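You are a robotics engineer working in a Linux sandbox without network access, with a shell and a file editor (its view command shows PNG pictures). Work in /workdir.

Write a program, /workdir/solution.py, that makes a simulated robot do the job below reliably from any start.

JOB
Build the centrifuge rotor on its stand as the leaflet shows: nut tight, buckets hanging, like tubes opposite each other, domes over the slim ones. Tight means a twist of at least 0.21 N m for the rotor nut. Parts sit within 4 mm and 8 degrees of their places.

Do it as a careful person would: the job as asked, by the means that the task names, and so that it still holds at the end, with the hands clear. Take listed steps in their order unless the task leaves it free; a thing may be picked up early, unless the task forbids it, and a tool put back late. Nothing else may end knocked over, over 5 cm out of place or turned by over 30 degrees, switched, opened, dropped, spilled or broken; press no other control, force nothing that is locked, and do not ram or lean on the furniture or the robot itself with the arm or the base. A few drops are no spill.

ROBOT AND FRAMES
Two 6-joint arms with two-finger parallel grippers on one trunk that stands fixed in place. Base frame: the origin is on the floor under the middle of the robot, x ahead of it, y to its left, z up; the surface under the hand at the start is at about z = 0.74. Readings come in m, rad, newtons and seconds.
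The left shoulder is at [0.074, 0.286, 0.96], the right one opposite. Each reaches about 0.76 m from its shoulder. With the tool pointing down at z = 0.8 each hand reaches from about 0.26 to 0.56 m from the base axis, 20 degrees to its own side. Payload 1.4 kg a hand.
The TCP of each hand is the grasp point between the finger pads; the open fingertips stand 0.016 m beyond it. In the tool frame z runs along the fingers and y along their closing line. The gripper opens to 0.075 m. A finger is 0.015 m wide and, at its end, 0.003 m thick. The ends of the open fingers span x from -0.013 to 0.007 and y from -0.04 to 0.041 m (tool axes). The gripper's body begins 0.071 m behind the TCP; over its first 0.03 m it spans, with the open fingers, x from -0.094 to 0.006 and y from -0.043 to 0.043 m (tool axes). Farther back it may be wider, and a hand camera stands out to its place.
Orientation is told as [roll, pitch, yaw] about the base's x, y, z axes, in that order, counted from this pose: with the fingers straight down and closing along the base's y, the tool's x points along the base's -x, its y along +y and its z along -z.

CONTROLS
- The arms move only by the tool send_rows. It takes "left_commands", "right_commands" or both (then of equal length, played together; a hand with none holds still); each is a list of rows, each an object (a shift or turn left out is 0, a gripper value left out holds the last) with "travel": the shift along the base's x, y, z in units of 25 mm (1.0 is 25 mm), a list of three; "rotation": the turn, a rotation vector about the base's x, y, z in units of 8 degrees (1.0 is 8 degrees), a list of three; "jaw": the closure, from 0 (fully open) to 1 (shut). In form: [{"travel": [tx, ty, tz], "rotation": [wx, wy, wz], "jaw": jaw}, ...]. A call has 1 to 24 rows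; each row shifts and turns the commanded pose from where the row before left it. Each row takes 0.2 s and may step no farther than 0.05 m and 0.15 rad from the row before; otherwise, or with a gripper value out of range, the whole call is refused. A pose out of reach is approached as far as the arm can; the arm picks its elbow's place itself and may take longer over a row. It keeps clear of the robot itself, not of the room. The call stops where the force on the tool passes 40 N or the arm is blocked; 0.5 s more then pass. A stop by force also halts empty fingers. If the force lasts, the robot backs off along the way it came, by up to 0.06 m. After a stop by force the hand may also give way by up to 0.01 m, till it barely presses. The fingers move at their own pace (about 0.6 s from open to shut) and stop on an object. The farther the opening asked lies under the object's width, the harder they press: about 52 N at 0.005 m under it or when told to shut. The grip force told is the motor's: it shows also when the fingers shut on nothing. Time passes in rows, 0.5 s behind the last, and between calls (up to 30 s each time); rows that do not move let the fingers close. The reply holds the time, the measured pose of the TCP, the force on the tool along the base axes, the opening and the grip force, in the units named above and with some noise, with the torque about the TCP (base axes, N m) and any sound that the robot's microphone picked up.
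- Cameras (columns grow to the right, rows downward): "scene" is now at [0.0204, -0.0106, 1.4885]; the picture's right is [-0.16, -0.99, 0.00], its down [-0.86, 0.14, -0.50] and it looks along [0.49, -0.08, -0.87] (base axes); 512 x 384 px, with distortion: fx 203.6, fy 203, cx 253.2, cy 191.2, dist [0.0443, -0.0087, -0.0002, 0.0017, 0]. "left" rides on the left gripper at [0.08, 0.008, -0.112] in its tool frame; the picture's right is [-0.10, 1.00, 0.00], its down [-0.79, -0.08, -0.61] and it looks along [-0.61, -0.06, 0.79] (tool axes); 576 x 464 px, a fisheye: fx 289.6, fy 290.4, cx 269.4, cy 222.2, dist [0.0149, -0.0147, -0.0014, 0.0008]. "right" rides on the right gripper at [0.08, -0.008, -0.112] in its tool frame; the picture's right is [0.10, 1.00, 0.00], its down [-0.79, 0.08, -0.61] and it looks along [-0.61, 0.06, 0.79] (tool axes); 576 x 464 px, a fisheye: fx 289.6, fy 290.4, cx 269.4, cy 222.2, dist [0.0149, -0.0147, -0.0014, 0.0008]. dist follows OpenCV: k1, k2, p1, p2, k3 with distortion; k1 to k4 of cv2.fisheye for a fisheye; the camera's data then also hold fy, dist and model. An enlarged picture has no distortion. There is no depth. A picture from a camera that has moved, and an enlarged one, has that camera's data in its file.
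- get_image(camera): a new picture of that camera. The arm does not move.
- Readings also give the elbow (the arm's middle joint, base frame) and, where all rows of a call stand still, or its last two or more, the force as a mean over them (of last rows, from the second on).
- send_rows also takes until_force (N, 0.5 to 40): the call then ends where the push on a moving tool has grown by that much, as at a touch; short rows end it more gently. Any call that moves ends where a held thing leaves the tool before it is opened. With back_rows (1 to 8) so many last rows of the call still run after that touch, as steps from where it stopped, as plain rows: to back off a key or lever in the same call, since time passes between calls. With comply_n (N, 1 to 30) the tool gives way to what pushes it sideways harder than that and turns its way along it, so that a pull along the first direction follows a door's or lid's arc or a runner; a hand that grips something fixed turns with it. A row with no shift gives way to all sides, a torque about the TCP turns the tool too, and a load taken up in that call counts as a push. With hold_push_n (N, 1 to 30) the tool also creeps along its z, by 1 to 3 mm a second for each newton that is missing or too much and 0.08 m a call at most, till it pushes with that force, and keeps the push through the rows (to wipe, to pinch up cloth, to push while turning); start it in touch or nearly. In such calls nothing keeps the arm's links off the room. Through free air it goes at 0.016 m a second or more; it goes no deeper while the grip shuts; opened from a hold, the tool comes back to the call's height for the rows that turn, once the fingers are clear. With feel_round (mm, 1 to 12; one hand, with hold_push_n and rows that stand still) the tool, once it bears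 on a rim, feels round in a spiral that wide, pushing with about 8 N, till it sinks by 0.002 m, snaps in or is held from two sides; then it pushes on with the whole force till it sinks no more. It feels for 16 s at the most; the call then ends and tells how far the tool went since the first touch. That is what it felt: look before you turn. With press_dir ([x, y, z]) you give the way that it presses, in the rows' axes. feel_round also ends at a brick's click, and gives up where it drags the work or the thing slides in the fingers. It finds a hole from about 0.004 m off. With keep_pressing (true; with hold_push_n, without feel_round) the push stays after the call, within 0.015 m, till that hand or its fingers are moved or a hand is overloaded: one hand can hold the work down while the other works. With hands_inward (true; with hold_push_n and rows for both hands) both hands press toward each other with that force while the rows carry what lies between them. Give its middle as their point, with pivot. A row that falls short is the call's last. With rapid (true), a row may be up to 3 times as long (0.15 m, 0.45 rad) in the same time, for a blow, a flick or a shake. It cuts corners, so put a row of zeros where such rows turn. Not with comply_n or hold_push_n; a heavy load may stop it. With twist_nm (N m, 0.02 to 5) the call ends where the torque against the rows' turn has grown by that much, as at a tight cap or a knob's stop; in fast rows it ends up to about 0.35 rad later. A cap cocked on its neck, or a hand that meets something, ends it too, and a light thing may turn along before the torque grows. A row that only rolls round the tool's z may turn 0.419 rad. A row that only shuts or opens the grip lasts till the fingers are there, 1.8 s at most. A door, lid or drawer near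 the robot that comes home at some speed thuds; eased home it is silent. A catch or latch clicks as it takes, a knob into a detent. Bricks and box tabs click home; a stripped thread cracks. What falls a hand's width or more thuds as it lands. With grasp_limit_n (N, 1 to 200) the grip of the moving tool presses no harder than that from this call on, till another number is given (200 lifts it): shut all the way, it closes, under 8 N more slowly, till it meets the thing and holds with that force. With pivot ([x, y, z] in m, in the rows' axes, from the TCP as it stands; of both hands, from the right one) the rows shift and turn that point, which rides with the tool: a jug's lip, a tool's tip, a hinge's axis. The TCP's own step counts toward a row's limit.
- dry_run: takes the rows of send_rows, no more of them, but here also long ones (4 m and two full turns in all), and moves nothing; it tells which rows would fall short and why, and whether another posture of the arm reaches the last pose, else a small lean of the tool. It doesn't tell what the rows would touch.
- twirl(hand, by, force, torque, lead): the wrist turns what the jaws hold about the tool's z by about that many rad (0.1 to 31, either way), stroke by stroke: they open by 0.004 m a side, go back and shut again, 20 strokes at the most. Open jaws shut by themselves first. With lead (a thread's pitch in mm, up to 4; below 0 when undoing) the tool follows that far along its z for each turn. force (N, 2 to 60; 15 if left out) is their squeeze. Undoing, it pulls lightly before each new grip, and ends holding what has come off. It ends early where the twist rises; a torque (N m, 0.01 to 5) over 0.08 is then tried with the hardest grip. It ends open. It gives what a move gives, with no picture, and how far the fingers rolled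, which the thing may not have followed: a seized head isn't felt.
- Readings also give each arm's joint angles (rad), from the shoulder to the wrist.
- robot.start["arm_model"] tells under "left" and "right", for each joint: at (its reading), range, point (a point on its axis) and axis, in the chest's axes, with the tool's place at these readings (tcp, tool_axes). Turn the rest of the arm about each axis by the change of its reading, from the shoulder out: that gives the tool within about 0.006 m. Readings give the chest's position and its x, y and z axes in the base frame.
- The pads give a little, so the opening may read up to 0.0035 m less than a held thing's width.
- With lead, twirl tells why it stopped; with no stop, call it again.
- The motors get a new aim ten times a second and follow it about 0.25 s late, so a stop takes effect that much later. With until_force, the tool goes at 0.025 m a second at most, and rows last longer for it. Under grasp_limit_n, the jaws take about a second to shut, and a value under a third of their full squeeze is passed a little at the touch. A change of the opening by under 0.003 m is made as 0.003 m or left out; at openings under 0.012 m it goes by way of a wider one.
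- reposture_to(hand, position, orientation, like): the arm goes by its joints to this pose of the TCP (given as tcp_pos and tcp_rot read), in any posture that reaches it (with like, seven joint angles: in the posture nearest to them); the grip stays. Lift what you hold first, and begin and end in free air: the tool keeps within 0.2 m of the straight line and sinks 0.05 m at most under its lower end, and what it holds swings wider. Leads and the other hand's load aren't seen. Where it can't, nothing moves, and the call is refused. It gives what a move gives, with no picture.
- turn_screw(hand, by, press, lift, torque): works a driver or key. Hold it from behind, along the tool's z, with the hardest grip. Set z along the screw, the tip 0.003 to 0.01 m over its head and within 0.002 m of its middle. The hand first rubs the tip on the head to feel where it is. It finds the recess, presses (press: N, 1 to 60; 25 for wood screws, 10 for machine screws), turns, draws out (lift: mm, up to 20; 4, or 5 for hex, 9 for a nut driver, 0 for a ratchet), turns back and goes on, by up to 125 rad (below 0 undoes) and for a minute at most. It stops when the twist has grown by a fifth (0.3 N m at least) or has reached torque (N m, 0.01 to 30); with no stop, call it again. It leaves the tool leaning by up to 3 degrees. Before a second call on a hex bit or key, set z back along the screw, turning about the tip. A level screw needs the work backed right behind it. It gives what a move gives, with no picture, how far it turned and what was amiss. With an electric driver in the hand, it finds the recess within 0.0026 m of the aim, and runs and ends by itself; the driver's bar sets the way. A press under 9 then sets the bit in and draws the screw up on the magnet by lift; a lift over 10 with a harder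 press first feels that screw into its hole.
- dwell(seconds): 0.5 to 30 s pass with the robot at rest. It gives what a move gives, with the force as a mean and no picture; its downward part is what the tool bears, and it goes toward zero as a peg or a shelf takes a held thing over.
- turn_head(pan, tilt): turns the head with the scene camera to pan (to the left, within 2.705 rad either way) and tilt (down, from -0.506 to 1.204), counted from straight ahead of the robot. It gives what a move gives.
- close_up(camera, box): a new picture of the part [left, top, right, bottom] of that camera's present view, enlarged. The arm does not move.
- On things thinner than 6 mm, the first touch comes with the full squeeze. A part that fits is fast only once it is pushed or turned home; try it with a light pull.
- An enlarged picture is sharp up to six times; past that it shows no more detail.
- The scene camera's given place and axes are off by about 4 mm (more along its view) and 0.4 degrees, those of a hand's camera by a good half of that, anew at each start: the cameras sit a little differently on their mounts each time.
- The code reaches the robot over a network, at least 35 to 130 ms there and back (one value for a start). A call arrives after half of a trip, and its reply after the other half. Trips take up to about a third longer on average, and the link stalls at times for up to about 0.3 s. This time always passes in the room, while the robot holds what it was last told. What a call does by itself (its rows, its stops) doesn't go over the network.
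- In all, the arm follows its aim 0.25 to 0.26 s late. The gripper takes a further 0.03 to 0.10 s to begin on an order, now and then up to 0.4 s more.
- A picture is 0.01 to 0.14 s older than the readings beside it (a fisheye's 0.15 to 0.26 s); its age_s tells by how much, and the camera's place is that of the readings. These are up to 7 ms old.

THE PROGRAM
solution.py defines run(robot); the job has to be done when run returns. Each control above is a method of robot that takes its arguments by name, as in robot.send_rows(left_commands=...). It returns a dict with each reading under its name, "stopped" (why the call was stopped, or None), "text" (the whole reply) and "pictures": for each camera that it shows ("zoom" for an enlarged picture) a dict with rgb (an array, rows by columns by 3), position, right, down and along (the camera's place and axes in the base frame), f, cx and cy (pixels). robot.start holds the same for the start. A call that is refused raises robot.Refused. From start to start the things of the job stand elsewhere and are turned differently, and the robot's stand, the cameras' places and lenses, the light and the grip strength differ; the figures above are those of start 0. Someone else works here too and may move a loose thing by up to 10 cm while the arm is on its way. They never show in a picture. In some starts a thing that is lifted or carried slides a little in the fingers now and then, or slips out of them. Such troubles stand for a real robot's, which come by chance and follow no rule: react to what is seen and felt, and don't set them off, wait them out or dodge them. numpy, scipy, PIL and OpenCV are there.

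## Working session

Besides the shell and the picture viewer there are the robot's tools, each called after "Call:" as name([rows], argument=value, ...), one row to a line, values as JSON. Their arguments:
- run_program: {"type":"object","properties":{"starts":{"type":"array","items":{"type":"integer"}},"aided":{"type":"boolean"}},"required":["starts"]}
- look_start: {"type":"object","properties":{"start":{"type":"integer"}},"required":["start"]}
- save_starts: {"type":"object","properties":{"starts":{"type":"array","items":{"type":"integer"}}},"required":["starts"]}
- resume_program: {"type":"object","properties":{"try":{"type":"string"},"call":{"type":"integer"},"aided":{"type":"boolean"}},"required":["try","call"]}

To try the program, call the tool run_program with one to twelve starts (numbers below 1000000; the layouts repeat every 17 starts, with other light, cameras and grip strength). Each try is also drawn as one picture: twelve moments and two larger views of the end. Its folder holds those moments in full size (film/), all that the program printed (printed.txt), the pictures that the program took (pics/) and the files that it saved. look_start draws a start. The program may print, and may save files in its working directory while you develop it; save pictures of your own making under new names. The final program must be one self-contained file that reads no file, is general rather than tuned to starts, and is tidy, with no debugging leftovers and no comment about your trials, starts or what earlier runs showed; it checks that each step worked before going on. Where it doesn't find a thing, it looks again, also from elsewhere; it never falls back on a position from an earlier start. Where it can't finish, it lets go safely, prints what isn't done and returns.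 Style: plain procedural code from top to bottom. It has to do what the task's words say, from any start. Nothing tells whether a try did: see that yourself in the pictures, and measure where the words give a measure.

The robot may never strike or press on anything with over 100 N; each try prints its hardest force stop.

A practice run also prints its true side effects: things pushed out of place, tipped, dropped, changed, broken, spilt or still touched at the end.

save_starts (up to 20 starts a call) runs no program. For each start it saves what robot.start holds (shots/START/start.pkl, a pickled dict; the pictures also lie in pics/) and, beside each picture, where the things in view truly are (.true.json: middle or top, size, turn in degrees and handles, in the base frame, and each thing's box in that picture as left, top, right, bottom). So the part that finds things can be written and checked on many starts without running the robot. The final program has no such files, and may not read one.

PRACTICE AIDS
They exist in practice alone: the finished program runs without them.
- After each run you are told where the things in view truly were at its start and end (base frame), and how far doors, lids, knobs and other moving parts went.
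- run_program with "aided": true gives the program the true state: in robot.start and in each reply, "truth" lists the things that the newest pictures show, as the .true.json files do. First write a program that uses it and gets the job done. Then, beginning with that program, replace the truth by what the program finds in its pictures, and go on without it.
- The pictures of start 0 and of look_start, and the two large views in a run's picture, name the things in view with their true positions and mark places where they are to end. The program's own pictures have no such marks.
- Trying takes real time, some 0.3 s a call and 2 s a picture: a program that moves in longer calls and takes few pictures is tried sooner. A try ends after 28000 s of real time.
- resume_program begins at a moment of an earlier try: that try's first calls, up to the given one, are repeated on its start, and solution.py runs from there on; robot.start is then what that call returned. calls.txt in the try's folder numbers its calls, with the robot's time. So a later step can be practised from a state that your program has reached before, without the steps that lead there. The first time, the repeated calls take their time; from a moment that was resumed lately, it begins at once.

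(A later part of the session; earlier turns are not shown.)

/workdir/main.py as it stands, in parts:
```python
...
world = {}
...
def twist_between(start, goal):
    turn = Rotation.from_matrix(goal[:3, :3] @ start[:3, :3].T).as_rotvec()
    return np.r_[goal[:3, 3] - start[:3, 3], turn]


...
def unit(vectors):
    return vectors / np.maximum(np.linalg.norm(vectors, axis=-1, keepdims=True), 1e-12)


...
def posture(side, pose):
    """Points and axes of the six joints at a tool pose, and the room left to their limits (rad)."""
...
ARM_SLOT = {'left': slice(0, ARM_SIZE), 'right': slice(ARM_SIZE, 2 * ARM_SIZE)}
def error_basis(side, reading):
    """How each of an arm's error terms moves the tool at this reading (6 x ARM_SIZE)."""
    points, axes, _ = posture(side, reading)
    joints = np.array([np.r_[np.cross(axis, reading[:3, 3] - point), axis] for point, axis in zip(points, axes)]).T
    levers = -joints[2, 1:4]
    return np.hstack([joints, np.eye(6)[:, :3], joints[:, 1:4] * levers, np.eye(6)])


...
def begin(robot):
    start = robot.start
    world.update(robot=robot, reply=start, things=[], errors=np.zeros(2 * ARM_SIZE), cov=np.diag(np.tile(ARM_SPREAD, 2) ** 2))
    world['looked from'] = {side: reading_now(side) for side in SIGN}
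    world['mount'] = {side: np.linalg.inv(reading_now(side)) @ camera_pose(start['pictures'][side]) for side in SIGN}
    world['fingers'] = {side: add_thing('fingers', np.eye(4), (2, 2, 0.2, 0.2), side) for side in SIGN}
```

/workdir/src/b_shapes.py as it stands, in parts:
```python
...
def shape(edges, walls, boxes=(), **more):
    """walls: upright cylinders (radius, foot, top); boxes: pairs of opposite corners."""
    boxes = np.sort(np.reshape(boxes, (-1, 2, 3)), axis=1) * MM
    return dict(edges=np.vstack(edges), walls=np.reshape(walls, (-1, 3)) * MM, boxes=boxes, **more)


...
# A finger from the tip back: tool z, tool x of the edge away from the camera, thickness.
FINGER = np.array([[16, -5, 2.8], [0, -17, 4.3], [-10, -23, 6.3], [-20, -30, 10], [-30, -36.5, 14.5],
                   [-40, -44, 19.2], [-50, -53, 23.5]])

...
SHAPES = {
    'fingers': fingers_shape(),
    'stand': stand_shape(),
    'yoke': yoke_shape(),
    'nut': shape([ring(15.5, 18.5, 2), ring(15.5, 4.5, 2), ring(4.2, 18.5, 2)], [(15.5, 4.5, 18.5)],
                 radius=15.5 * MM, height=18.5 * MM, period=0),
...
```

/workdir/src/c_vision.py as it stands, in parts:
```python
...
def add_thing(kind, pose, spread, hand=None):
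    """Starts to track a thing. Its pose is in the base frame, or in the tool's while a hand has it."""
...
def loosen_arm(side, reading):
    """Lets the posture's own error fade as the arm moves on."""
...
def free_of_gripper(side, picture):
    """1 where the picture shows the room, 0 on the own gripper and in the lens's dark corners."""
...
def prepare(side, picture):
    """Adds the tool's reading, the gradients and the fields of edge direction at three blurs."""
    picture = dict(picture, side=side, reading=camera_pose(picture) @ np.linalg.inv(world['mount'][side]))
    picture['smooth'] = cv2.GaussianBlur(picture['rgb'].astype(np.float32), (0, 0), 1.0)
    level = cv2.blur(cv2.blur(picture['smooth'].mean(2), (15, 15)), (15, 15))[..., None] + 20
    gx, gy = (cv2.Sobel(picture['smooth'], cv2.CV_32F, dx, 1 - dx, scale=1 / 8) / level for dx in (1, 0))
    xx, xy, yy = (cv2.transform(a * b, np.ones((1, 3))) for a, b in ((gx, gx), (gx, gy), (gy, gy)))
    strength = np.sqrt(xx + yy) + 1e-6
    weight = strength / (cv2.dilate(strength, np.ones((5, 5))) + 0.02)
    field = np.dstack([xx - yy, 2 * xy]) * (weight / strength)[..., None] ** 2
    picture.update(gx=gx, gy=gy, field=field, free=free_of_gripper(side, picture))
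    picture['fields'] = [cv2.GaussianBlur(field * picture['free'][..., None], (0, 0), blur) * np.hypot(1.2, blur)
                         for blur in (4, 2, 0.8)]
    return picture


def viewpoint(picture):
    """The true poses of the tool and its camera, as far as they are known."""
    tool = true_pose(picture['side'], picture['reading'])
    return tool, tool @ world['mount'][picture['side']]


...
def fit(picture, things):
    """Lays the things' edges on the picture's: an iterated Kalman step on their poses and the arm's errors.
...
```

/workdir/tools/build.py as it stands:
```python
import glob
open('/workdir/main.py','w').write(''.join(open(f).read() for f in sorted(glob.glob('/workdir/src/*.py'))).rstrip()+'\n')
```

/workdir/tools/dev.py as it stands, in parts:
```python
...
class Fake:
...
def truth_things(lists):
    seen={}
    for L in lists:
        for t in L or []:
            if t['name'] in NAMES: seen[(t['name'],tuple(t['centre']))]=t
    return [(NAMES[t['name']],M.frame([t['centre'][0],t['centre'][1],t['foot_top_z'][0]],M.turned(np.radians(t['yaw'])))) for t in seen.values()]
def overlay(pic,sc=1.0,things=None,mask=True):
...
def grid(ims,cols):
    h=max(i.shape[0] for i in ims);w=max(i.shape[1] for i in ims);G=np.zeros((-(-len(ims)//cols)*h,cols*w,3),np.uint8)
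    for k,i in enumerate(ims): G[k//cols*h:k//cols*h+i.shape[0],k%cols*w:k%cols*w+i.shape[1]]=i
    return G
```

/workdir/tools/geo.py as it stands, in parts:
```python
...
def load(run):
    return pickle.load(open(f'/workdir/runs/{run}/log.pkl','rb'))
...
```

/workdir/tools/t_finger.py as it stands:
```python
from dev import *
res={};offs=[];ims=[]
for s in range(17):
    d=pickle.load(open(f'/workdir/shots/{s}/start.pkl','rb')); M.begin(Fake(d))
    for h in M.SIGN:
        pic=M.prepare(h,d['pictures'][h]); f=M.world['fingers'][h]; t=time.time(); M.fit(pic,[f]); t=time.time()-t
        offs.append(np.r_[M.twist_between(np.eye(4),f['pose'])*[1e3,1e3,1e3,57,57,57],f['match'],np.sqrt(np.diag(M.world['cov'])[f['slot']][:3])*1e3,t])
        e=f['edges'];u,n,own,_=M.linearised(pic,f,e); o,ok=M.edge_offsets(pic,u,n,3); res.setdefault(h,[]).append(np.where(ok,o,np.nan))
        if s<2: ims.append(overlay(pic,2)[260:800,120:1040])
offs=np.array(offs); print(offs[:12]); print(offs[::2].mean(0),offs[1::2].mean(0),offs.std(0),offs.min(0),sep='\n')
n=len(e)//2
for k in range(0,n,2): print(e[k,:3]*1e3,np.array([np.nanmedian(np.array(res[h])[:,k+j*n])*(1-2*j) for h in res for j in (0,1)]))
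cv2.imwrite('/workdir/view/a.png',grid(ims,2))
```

View /workdir/view/a.png

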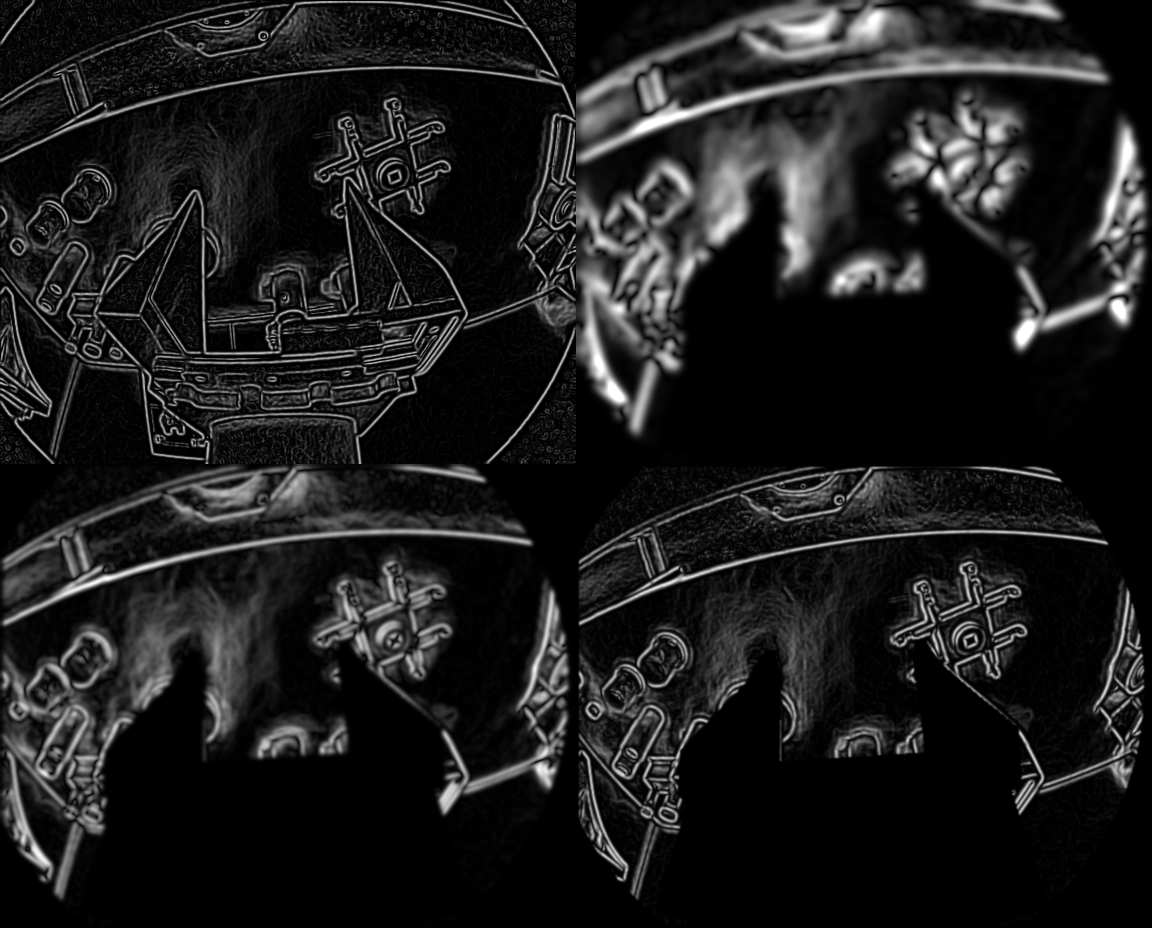

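```bash
cd /workdir && python - <<'E'
s=open('src/c_vision.py').read()
a=s.index("    xx, xy, yy = (cv2.transform"); b=s.index("    return picture\n\n\ndef viewpoint")
s=s[:a]+'''    picture.update(gx=gx, gy=gy, free=free_of_gripper(side, picture))
    gx, gy = gx - cv2.blur(gx, (13, 13)), gy - cv2.blur(gy, (13, 13))
    xx, xy, yy = (cv2.transform(a * b, np.ones((1, 3))) for a, b in ((gx, gx), (gx, gy), (gy, gy)))
    strength = np.sqrt(xx + yy) + 1e-6
    weight = (strength / (cv2.dilate(strength, np.ones((7, 7))) + 0.012)) ** 3
    if not world['fingers'][side]['doubt'].any():
        weight *= picture['free']
    field = np.dstack([xx - yy, 2 * xy]) * (weight / strength ** 2)[..., None]
    picture['fields'] = [cv2.GaussianBlur(field, (0, 0), blur) * np.hypot(1, blur) for blur in (4, 2, 0.8)]
'''+s[b:]
open('src/c_vision.py','w').write(s)
s=open('src/b_shapes.py').read()
s=s.replace('''[[16, -5, 2.8], [0, -17, 4.3], [-10, -23, 6.3], [-20, -30, 10], [-30, -36.5, 14.5],
                   [-40, -44, 19.2], [-50, -53, 23.5]]''','''[[16, -4.5, 3.0], [0, -17, 3.9], [-10, -23, 6.0], [-20, -30, 10], [-30, -36, 14.5],
                   [-40, -43, 19.4], [-50, -53, 23.5]]''')
open('src/b_shapes.py','w').write(s)
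E
python tools/build.py; cd tools; python t_finger.py | sed -n '13,17p;18~2p'
cat > t_track.py <<'E'
from dev import *
import sys
out={}
for s in (2,9,15):
    L=pickle.load(open(f'/workdir/runs/008_start{s}/log.pkl','rb')); _,st=pickle.load(open(f'/workdir/runs/008_start{s}/moves.pkl','rb'))
    M.begin(Fake(st)); W=M.world
    for k,T in truth_things([e[3] for e in L]): t=M.add_thing(k,T,(0.4,0.2,0.05,0.5 if M.SHAPES[k]['period'] else 0)); t['doubt']*=0
    ims=[]
    for tag,r,pics,_ in L:
        h=list(pics)[0]; W['reply']=r; t0=time.time(); pic=M.prepare(h,pics[h]); t1=time.time(); M.loosen_arm(h,pic['reading']); T0=M.viewpoint(pic)[0]
        M.fit(pic,W['things']); T=M.viewpoint(pic)[0]; t2=time.time()
        B=M.error_basis(h,pic['reading']); sl=M.ARM_SLOT[h]; sg=np.sqrt(np.diag(B@W['cov'][sl,sl]@B.T))
        k=np.r_[[1e3]*3,[57.3]*3]
        print(s,h,tag,M.twist_between(pic['reading'],T)*k,M.twist_between(T0,T)*k,(sg*k)[:4],' '.join(t['kind'][:2]+'%d'%(t['match']*10) for t in W['things'] if t['match'] is not None and t['hand'] in(None,h)),'%.2f %.2f'%(t1-t0,t2-t1))
        out.setdefault((s,h),[]).append((pic['reading'],T,sg,r[h+'_joint angles'])); ims.append(overlay(pic)[:330])
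    cv2.imwrite(f'/workdir/view/t{s}.png',grid(ims[:15:2][:6]+ims[15::2][:6],3))
pickle.dump(out,open('/workdir/view/arm.pkl','wb'))
E
python t_track.py | cut -c1-220 | sed -n '1,45p'
```

```text
[ 0.23 -0.26  0.7   0.05  0.1  -0.05  0.88  0.17  0.13  0.39  0.01]
[ 0.71 -0.39  1.23 -0.03  0.09  0.03  0.88  0.17  0.13  0.4   0.01]
[1.96 1.46 1.93 0.07 0.01 0.05 0.04 0.01 0.   0.01 0.  ]
[-3.22 -3.86 -3.04 -0.14  0.06 -0.14  0.81  0.16  0.12  0.37  0.01]
[-5.8  37.5  14.34] [0.21 0.67 0.82 0.39]
[-8.   37.5  11.52] [-0.04  0.54  0.45  0.09]
[-12.4   37.5    5.89] [-0.15  0.37  0.23 -0.14]
[-17.8   37.5   -1.33] [-0.28 -0.11 -0.05 -0.37]
[-21.32  37.5   -7.2 ] [-0.31 -0.28 -0.21 -0.31]
[-25.99  37.5  -14.27] [-0.01 -0.23 -0.21 -0.06]
[-30.8   37.5  -21.33] [ 0.27 -0.11 -0.15  0.14]
[-34.32  37.5  -27.2 ] [ 0.21 -0.34 -0.34  0.14]
[-38.99  37.5  -34.27] [ 0.51 -0.37 -0.35  0.51]
[ 6.   40.6  14.16] [ nan 1.33  nan 1.96]
[ 6.   41.    7.12] [-0.    0.4   0.15  0.18]
[ 6.   41.71 -1.48] [1.43 1.7  1.46 1.54]
[ 6.   43.19 -8.52] [1.14 1.4  1.27 1.16]
[  6.    46.2  -16.76] [-0.07  0.23  0.31 -0.13]
[  6.    49.75 -25.  ] [-0.16  0.25  0.34 -0.29]
[  6.    53.37 -32.8 ] [-0.75 -0.25 -0.25 -1.  ]
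[  6.    56.25 -38.67] [-1.41 -0.84 -0.81 -1.67]
2 left survey [-0.78  4.51  6.77  0.28 -5.18  2.25] [-0.78  4.51  6.77  0.28 -5.18  2.25] [0.74 0.46 0.55 0.05] fi8 st6 yo7 bu8 bl9 wi6 bu8 sl5 do9 bu8 wi5 bu8 ye9 do8 0.07 0.25
2 left survey [-5.34  2.24 15.85 -0.74 -5.43  2.35] [-3.91 -3.08  0.26 -0.27 -0.18 -0.04] [0.79 0.6  0.61 0.08] fi8 st6 bu7 bl8 bu8 bu8 bu8 0.05 0.13
2 left survey [-4.23 -6.39  7.37 -2.42 -4.74  2.33] [-1.76 -6.57 -5.67  0.06  0.09  0.05] [0.53 0.39 0.37 0.05] fi8 st7 yo7 bu8 bu8 ye8 do8 bu8 bl8 bu8 ye9 do7 nu8 0.03 0.23
2 left work [-2.5  -1.65  9.54 -0.51 -4.44  2.15] [-1.42  0.4  -5.6   0.16  0.37 -0.15] [0.41 0.24 0.31 0.04] fi9 st7 yo7 bl8 wi6 bu6 ye7 do7 bu5 bl7 bu6 ye8 do6 nu7 0.03 0.21
2 left work [-1.96 -0.06  9.82 -0.55 -4.45  2.36] [ 0.6   1.58  0.2  -0.02 -0.01  0.21] [0.37 0.23 0.29 0.04] fi9 st7 yo7 bl8 wi4 bu6 ye7 do7 bu5 bl7 bu6 ye8 do6 nu7 0.03 0.21
2 left work [-2.1   0.1  10.94 -0.85 -4.58  2.36] [-1.23 -0.03  2.51 -0.06 -0.12 -0.02] [0.38 0.25 0.29 0.03] fi9 st8 yo7 bu7 bu8 ye7 do7 bu7 bl7 bu8 ye8 do6 nu5 0.02 0.21
2 left work [-4.96 -9.82  7.37 -2.76 -4.1   2.28] [-1.54 -2.57 -3.19 -0.11 -0.08 -0.08] [0.35 0.31 0.25 0.04] fi9 st7 bl8 wi7 ye8 sl6 do7 bu8 wi6 bu7 ye9 do8 nu8 0.02 0.19
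2 left work [-4.75 -2.33 11.38 -1.03 -4.46  2.2 ] [-3.48  0.45 -1.4   0.12 -0.02 -0.12] [0.38 0.21 0.29 0.04] fi9 st7 bl8 wi7 bu8 ye8 sl4 bu5 wi6 bu6 ye8 sl3 do8 0.02 0.19
2 left work [-5.12 -2.8  11.75 -1.1  -4.4   2.16] [-0.25 -0.53  0.13 -0.04  0.04 -0.05] [0.36 0.22 0.29 0.04] fi9 st7 bl8 wi7 bu8 ye8 sl4 bu5 wi5 bu5 ye9 sl2 do7 0.02 0.17
2 left work [-3.61 -3.7  10.43 -1.42 -4.17  2.44] [ 0.69  1.03  0.01  0.03 -0.11  0.3 ] [0.36 0.23 0.29 0.04] fi9 st7 bl8 wi6 ye9 sl4 do7 bu5 bl8 wi6 bu6 ye9 sl3 do7 nu7 0.02 0.21
2 left work [-10.77  -9.91  15.71  -4.21  -3.19   2.11] [-4.41 -1.03 -0.44 -0.04  0.16 -0.31] [0.29 0.27 0.2  0.03] fi9 st7 bl8 wi7 ye8 sl5 do7 bu8 bl8 wi4 bu7 ye8 sl5 do6 nu8 0.02 0.21
2 left work [ -9.14 -11.23  10.6   -4.    -3.69   2.25] [ 0.08  1.05 -1.22  0.01 -0.05  0.07] [0.24 0.24 0.2  0.03] fi9 st8 bl8 wi8 bu5 ye8 do7 bu7 bl8 bu7 ye9 do6 nu8 0.03 0.20
2 left work [-11.23 -12.96  10.54  -4.06  -3.57   1.99] [-1.87 -1.47  0.06  0.05  0.07 -0.25] [0.23 0.24 0.18 0.03] fi9 st8 yo7 bl8 wi8 bu5 ye9 do7 bu8 bl8 bu7 ye9 do7 nu9 0.03 0.20
2 left work [-3.75  3.84 11.6   0.02 -3.69  2.11] [-0.04  1.04 -0.17 -0.08 -0.03  0.28] [0.35 0.23 0.24 0.03] fi9 st7 yo7 bl8 wi5 bu7 ye6 sl6 do6 bu5 bl7 wi5 bu7 ye6 sl2 do6 nu6 0.02 0.24
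2 left work [-1.34  7.07  8.84  1.09 -3.97  2.01] [ 0.62  0.33  0.17  0.04 -0.01 -0.18] [0.36 0.22 0.29 0.03] fi9 st7 yo8 bu6 bl8 wi5 bu7 ye6 do6 bu6 bl7 bu8 ye6 do6 nu5 0.03 0.25
2 right survey [ 0.72  0.78  5.09  1.74 -2.73 -3.26] [ 0.72  0.78  5.09  1.74 -2.73 -3.26] [0.43 0.27 0.38 0.04] fi8 st6 yo6 bu6 bl7 wi8 bu6 ye9 sl7 do6 bu7 bl6 wi8 bu6 ye9 do6 nu8 0.03 0.27
2 right survey [-2.43 -0.35  8.44  2.72 -2.73 -2.51] [-2.87  0.11 -1.35  0.19  0.04  0.07] [0.42 0.28 0.34 0.04] fi9 st6 bl8 wi8 bu7 ye9 sl7 bu6 bl9 wi8 bu6 ye8 sl7 0.02 0.18
2 right survey [-3.39  3.9   5.33  2.44 -1.76 -3.18] [-1.9   2.53 -1.96 -0.62 -0.19 -0.05] [0.37 0.3  0.33 0.04] fi9 st7 yo6 bu6 bl8 wi8 ye8 sl7 do6 bu6 wi8 bu6 ye8 do7 0.02 0.21
2 right work [ 0.21  1.46  7.32  2.47 -3.32 -2.4 ] [-1.81 -0.03  0.32  0.34 -0.06  0.39] [0.24 0.28 0.21 0.06] fi9 st6 bl8 wi9 ye9 sl7 bl7 wi8 ye8 sl6 do6 0.02 0.17
2 right work [ 0.25  0.91  7.35  2.42 -3.33 -2.48] [ 0.08 -0.4   0.31  0.04  0.01 -0.06] [0.25 0.29 0.22 0.05] fi9 st6 bl8 wi8 ye9 sl8 bl7 wi8 ye8 sl6 do6 0.02 0.17
2 right work [-3.45 -1.26  9.    2.56 -1.48 -2.59] [-1.59 -2.71 -0.61 -0.24 -0.02 -0.32] [0.22 0.18 0.17 0.02] fi9 st7 yo6 bu6 bl9 wi8 bu6 ye9 sl8 bu5 wi8 bu5 ye7 0.02 0.20
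2 right work [-4.27 -0.93  8.53  2.15 -0.17 -2.26] [ 0.27 -0.   -3.28 -0.42  0.01  0.  ] [0.7  0.51 0.54 0.09] fi8 yo6 bu6 bu6 bu7 bu6 0.02 0.11
2 right work [-2.02  3.18  7.57  3.48 -3.58 -1.73] [-2.05  2.16  0.56  0.23 -0.25  0.47] [0.27 0.25 0.18 0.06] fi9 st6 bl8 wi8 ye8 sl8 bl8 wi8 ye9 sl5 do8 0.02 0.16
2 right work [-2.2   2.29  7.51  3.42 -3.61 -1.8 ] [-0.33 -0.75 -0.06  0.02  0.02 -0.05] [0.27 0.23 0.18 0.06] fi9 bl8 wi8 ye8 sl8 bl8 wi7 ye8 sl6 do8 0.02 0.14
2 right work [-0.6   2.39  7.52  2.78 -3.41 -2.4 ] [ 0.46  0.6   0.2   0.12 -0.11  0.01] [0.27 0.27 0.18 0.07] fi9 st6 bl9 wi8 ye8 sl8 bl8 wi8 ye9 sl7 do9 0.02 0.16
2 right work [-0.03  2.95  5.34  2.59 -2.54 -3.14] [ 0.44 -1.32 -1.32 -0.31 -0.02 -0.25] [0.24 0.2  0.15 0.03] fi8 st7 yo5 bl7 bu7 ye9 bu6 bl10 bu6 ye9 sl5 do6 nu9 0.02 0.19
2 right work [-0.99  1.05  7.87  2.76 -4.06 -1.84] [-1.16  0.93  0.99  0.31 -0.15  0.41] [0.27 0.31 0.2  0.07] fi9 bl8 wi8 ye9 sl8 bl8 wi8 ye9 sl7 0.03 0.13
2 right work [-0.98  0.75  7.84  2.72 -4.13 -1.81] [-0.06 -0.17  0.12  0.04 -0.03  0.05] [0.27 0.31 0.21 0.06] fi9 bl7 wi8 ye9 sl8 bl7 wi8 ye8 sl7 0.02 0.13
2 right work [-1.21 -0.49  8.2   3.13 -3.69 -1.92] [-0.24 -1.8  -0.5  -0.04 -0.08 -0.07] [0.22 0.18 0.13 0.06] fi9 bl8 wi8 ye8 sl8 bl8 wi8 ye9 sl7 0.02 0.13
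2 right work [-4.19  2.58  7.04  2.5  -1.14 -3.06] [-0.58  0.04 -0.41 -0.53 -0.3  -0.29] [0.32 0.23 0.26 0.04] fi9 st7 yo6 bu6 bl8 bu7 bu6 bu6 0.02 0.15
9 left survey [-4.24  0.56 -2.05  0.7   2.68 -0.94] [-4.24  0.56 -2.05  0.7   2.68 -0.94] [0.74 0.51 0.58 0.06] fi9 st7 yo7 bu7 bl8 wi7 bu8 sl6 do6 bu8 wi6 bu5 ye7 sl4 do7 0.02 0.23
9 left survey [-4.75  0.66 -6.95  1.02  2.82 -0.56] [-1.09  0.44 -0.68  0.08  0.12  0.18] [0.7  0.42 0.49 0.06] fi9 st7 yo7 bu7 bl10 wi7 bu8 sl7 bu7 bu7 0.02 0.16
9 left survey [-1.87  6.73 -3.42  2.39  1.96 -0.89] [ 2.08  3.11  0.85  0.42 -0.06 -0.11] [0.53 0.39 0.43 0.05] fi9 st7 yo7 bu8 bl8 bu8 ye9 do6 bu8 bl8 bu6 ye7 do7 0.02 0.20
9 left work [-3.45 -0.77 -9.25  1.3   2.96 -0.57] [ 1.38 -3.05 -0.19 -0.12  0.1  -0.15] [0.39 0.25 0.26 0.03] fi9 st7 yo8 bu7 wi5 bu8 sl4 bu7 wi5 bu7 0.02 0.17
9 left work [-2.89 -0.94 -9.96  1.26  2.95 -0.58] [ 0.65 -0.16 -0.92 -0.   -0.01  0.  ] [0.37 0.25 0.26 0.03] fi9 st7 yo8 bu7 wi6 bu8 sl4 bu7 wi7 bu7 0.03 0.16
9 left work [-4.73  4.87 -8.58  1.93  3.25 -0.67] [-0.29  4.26 -2.01  0.38  0.77  0.13] [0.3  0.2  0.23 0.04] fi8 st7 yo6 bl8 bu6 ye6 do6 bu5 bl6 bu4 ye5 do6 0.02 0.18
9 left work [-3.54  1.05 -6.46  1.19  2.89 -0.87] [ 1.45 -1.4   2.71 -0.19 -0.46 -0.3 ] [0.33 0.21 0.26 0.03] fi9 st7 yo7 bl8 wi6 bu6 ye6 sl5 do7 bu4 bl7 wi5 bu6 ye7 sl5 do7 0.02 0.24
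9 left work [-0.64  5.25 -8.88  2.14  2.33 -0.38] [ 1.78  2.18  1.34  0.22 -0.17  0.2 ] [0.3  0.24 0.24 0.04] fi9 st7 bl8 wi7 ye6 sl5 do5 bl7 bu5 ye7 do6 0.02 0.17
9 left work [-0.63  5.53 -9.29  2.21  2.33 -0.4 ] [ 0.08  0.21 -0.41  0.05  0.02 -0.03] [0.27 0.22 0.21 0.04] fi9 st7 bl8 wi6 ye7 sl4 do6 bl7 bu5 ye7 do5 0.03 0.16
9 left work [-3.35 -2.57 -6.83  0.27  3.02 -0.68] [ 0.57 -2.06 -0.3  -0.21  0.06 -0.14] [0.34 0.22 0.25 0.03] fi9 st7 yo7 bu6 bl7 wi5 bu7 ye4 sl4 do7 bu7 wi5 bu8 ye5 sl3 0.02 0.22
9 left work [-2.21  4.48 -7.75  1.97  2.22 -0.43] [ 0.09  1.61  0.34  0.32 -0.28  0.1 ] [0.34 0.21 0.22 0.04] fi9 st7 bl8 wi6 sl4 do5 bu8 bl7 wi5 bu7 ye8 sl4 do5 0.02 0.20
9 left work [-3.79 -0.2  -4.74  0.85  2.96 -1.06] [ 1.25 -1.8  -1.19 -0.22  0.18 -0.36] [0.39 0.24 0.31 0.03] fi9 st7 yo7 bu7 bl8 bu7 ye6 do5 bu8 bl7 wi4 bu6 ye4 sl5 do6 0.02 0.22
9 left work [-3.84 -0.03 -4.54  0.84  2.96 -1.  ] [ 0.01  0.26  0.18  0.03 -0.01  0.05] [0.36 0.23 0.28 0.03] fi9 st7 yo7 bu7 bl8 bu7 ye6 sl3 do6 bu7 bl7 wi5 bu7 ye5 sl4 do6 0.03 0.25
9 left work [-2.5   2.68 -4.62  1.63  2.81 -0.83] [ 1.65 -0.44  2.56 -0.12 -0.59 -0.01] [0.44 0.43 0.27 0.11] fi9 bu6 bu7 bu6 bu5 0.02 0.10
9 left work [-2.74  2.01 -9.38  1.63  2.63 -0.64] [-0.8  -0.47 -2.28  0.15  0.16 -0.11] [0.31 0.23 0.24 0.03] fi9 st7 yo8 bu8 bl8 wi6 bu8 ye7 sl5 do6 bu8 bl7 wi6 bu7 ye6 sl5 do6 0.03 0.26/workdir/tools/t_finger.py:12: RuntimeWarning: All-NaN slice encountered
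  for k in range(0,n,2): print(e[k,:3]*1e3,np.array([np.nanmedian(np.array(res[h])[:,k+j*n])*(1-2*j) for h in res for j in (0,1)]))
```

View /workdir/view/t2.png

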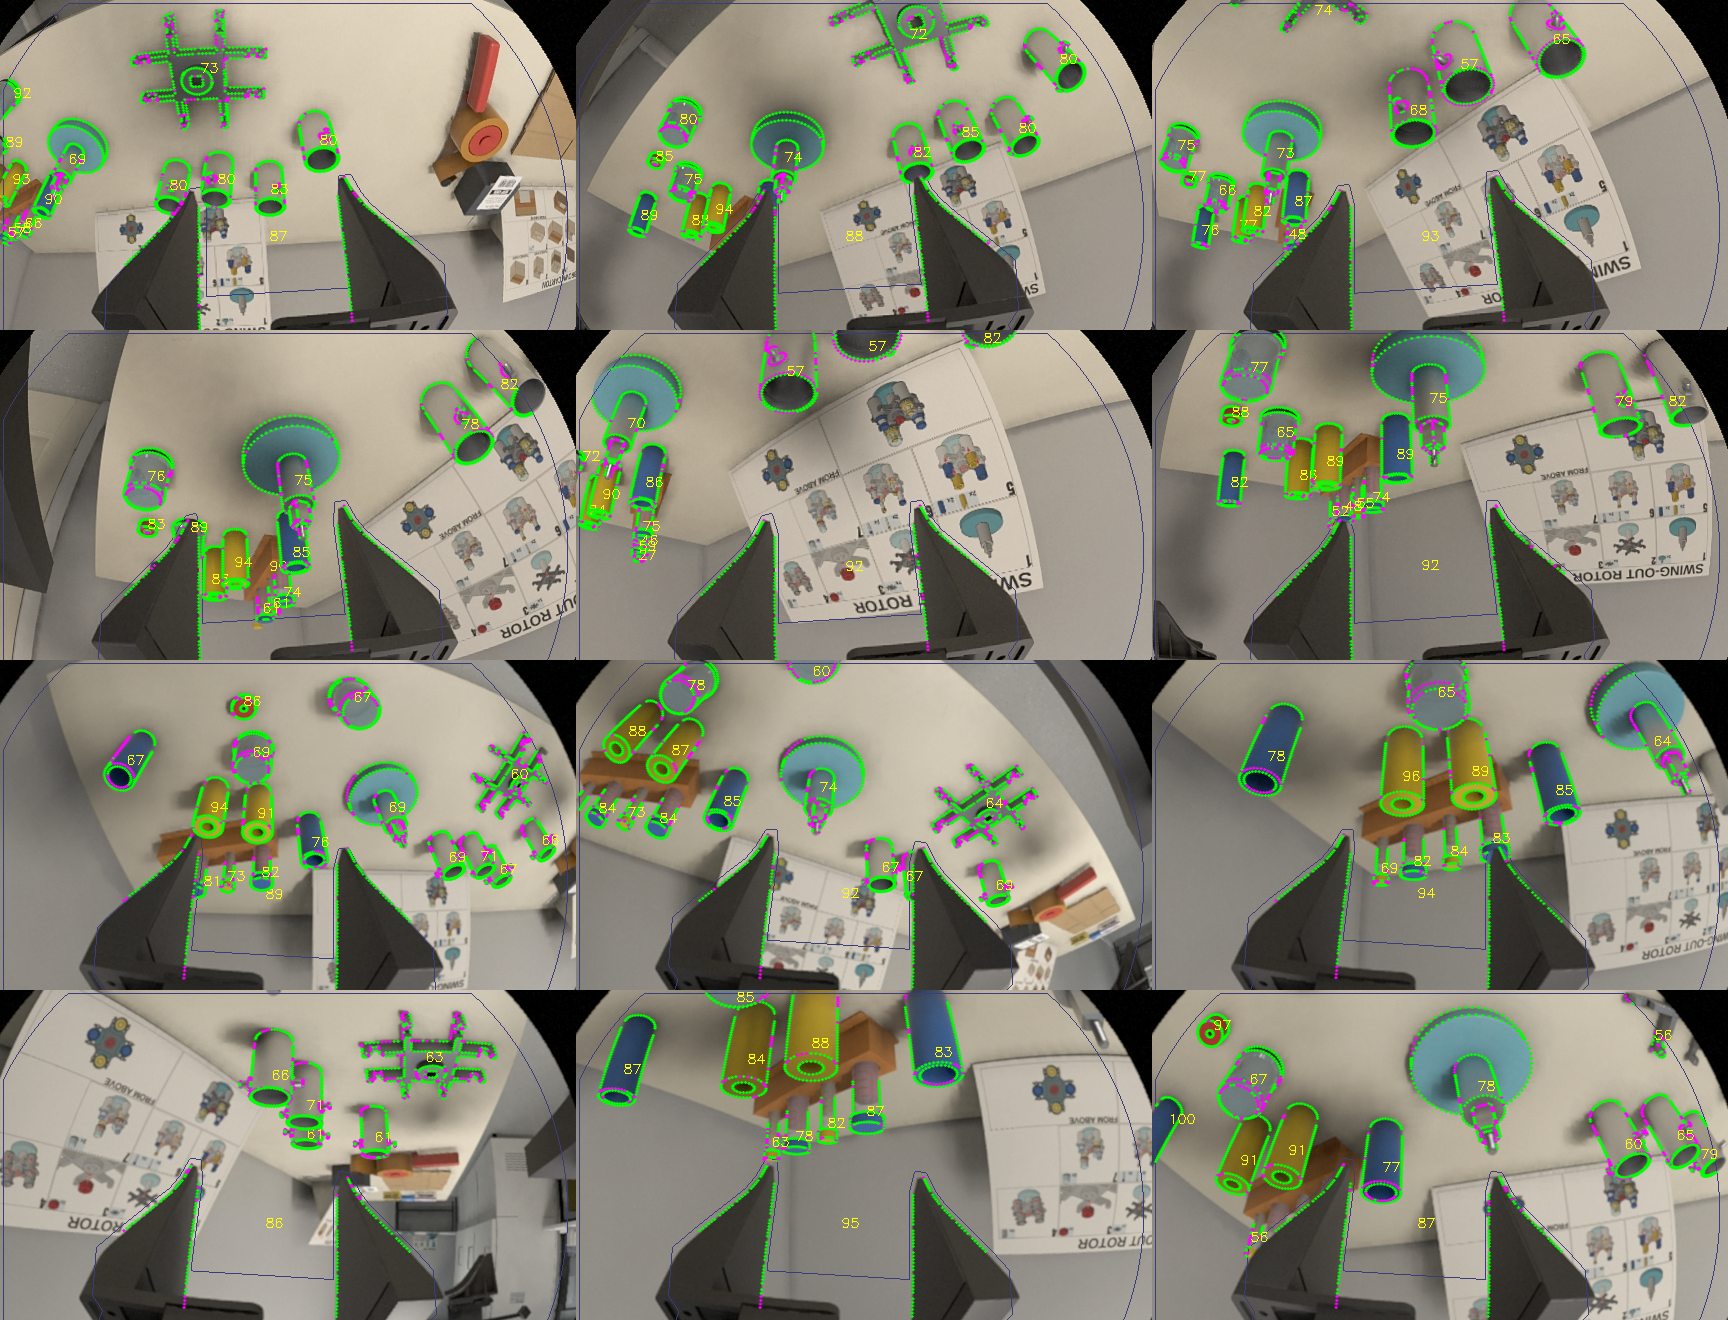

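```bash
cd /workdir && python - <<'E'
s=open('src/b_shapes.py').read()
s=s.replace('''[[16, -4.5, 3.0], [0, -17, 3.9], [-10, -23, 6.0], [-20, -30, 10], [-30, -36, 14.5],
                   [-40, -43, 19.4], [-50, -53, 23.5]]''','''[[16, -4.5, 2.5], [0, -17, 4.9], [-10, -23, 6.8], [-20, -30, 10], [-30, -36, 14.5],
                   [-40, -43, 18.6], [-50, -53, 23.5]]''')
open('src/b_shapes.py','w').write(s)
E
python tools/build.py; cd tools; cat > t_arm.py <<'E'
from dev import *
D=pickle.load(open('/workdir/view/arm.pkl','rb'))
def blocks(h,T):
    B=M.error_basis(h,T); R=T[:3,:3]; pts,ax,_=M.posture(h,T); Z=np.zeros((3,3))
    d=T[:3,3]-pts[0]
    return dict(J=B[:,:6]*np.radians(3),base=B[:,6:9]*0.005,sag=B[:,9:12]*0.05,toolp=np.vstack([R,Z])*0.012,toolr=np.vstack([Z,R])*0.05,
      baser=np.array([np.r_[np.cross(a,d),a] for a in np.eye(3)]).T*0.01,
      links=np.array([np.r_[M.unit(pts[i+1]-pts[i]),0,0,0] for i in (1,2,3)]).T*0.003,
      rad=np.array([np.r_[np.cross(ax[1],M.UP),0,0,0],np.r_[ax[1],0,0,0]]).T*0.003)
w=np.r_[[1/0.001]*3,[1/np.radians(0.12)]*3]; k=np.r_[[1e3]*3,[57.3]*3]
for keys in (['J'],['J','base','sag'],['J','toolp'],['toolp','toolr'],['J','toolp','toolr'],['J','toolp','toolr','base'],['J','toolp','toolr','base','sag'],['J','toolp','toolr','base','baser'],['J','toolp','toolr','base','baser','sag'],['J','toolp','toolr','base','baser','sag','links','rad']):
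    R=[];C=[];X=[]
    for (s,h),L in D.items():
        A=np.array([np.hstack([blocks(h,e[0])[q] for q in keys]) for e in L]); y=np.array([M.twist_between(e[0],e[1]) for e in L])
        def sol(idx):
            a=(A[idx]*w[:,None]).reshape(-1,A.shape[2]); return np.linalg.solve(a.T@a+np.eye(a.shape[1]),a.T@(y[idx]*w).ravel())
        x=sol(np.arange(len(L))); R+=list(y-A@x); X.append(x)
        for i in range(len(L)):
            idx=[j for j in range(len(L)) if np.linalg.norm(L[j][0][:3,3]-L[i][0][:3,3])>0.05 or np.linalg.norm(L[j][0]-L[i][0])>0.1]
            C.append(y[i]-A[i]@sol(idx))
    print(keys,np.sqrt(np.mean(np.square(R),0))*k,np.sqrt(np.mean(np.square(C),0))*k)
    if keys in(['J','toolp','toolr'],['J','toolp','toolr','base','sag']): print(np.array(X))
E
python t_arm.py
```

```text
['J'] [2.43 3.08 3.38 0.2  0.17 0.15] [2.61 3.37 3.72 0.22 0.19 0.17]
['J', 'base', 'sag'] [0.74 1.11 0.61 0.18 0.12 0.14] [0.92 1.35 0.81 0.2  0.16 0.16]
['J', 'toolp'] [1.33 2.59 2.22 0.2  0.16 0.15] [1.59 3.01 2.5  0.22 0.18 0.16]
['toolp', 'toolr'] [1.7  2.95 1.75 1.26 0.72 0.19] [1.88 3.23 1.89 1.4  0.78 0.21]
['J', 'toolp', 'toolr'] [1.3  2.54 2.19 0.17 0.14 0.15] [1.58 2.96 2.48 0.2  0.17 0.16]
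[[-0.39 -0.56  0.45 -1.55 -0.47 -0.54  0.99 -0.2  -0.68 -0.13 -0.03 -0.48]
 [-0.02 -0.76  0.73 -0.91 -0.04  0.57  0.04  0.   -0.26 -0.12  0.09  0.54]
 [ 0.06  0.4  -0.39  0.95 -0.33  0.18 -0.12 -0.21  0.18  0.27  0.05  0.21]
 [ 0.16 -0.26  0.27 -0.31  0.31  0.    0.15  0.12 -0.37 -0.05  0.05 -0.02]
 [ 0.16 -0.41  0.39 -0.5   0.38  0.03  0.39 -0.05  0.01 -0.02  0.12  0.04]
 [ 0.07 -0.8   0.81 -1.19  0.17 -0.04  0.56  0.1  -0.14  0.01 -0.07 -0.06]]
['J', 'toolp', 'toolr', 'base'] [0.47 0.79 0.68 0.15 0.13 0.15] [0.67 0.99 0.84 0.19 0.16 0.16]
['J', 'toolp', 'toolr', 'base', 'sag'] [0.48 0.73 0.59 0.14 0.1  0.15] [0.69 0.93 0.8  0.18 0.14 0.16]
[[-0.24 -0.26 -0.07 -1.38 -0.45 -0.45 -0.08  0.11 -0.41 -0.06  0.01 -0.45 -4.13  0.73 -0.92  0.51 -0.64  0.38]
 [-0.01 -0.51  0.34 -0.98 -0.07  0.58 -0.03  0.11 -0.29 -0.08  0.11  0.53 -1.51 -0.71  0.01  0.69 -0.19 -0.01]
 [ 0.04 -0.3   0.08  1.12 -0.31  0.18 -0.06 -0.19 -0.21  0.23  0.03  0.21  2.   -0.54 -1.29  0.51 -0.33  0.26]
 [ 0.09 -0.38  0.24 -0.31  0.31 -0.03  0.11  0.08 -0.26 -0.09  0.08 -0.04 -0.62  0.28  0.07  0.56 -0.39  0.44]
 [ 0.28 -0.21 -0.01 -0.45  0.39  0.09  0.19  0.02  0.03  0.04  0.12  0.09 -1.36 -0.4  -0.19  0.22  0.24  0.15]
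 [ 0.07 -0.22  0.09 -1.15  0.2  -0.05  0.13  0.06  0.06 -0.02 -0.02 -0.05 -2.99 -0.13  0.08  0.2  -0.19  0.31]]
['J', 'toolp', 'toolr', 'base', 'baser'] [0.49 0.75 0.64 0.07 0.12 0.14] [0.7  0.94 0.83 0.09 0.16 0.16]
['J', 'toolp', 'toolr', 'base', 'baser', 'sag'] [0.5  0.69 0.57 0.06 0.09 0.14] [0.72 0.87 0.79 0.08 0.13 0.16]
['J', 'toolp', 'toolr', 'base', 'baser', 'sag', 'links', 'rad'] [0.42 0.67 0.54 0.06 0.08 0.14] [0.69 0.88 0.8  0.09 0.12 0.16]
```

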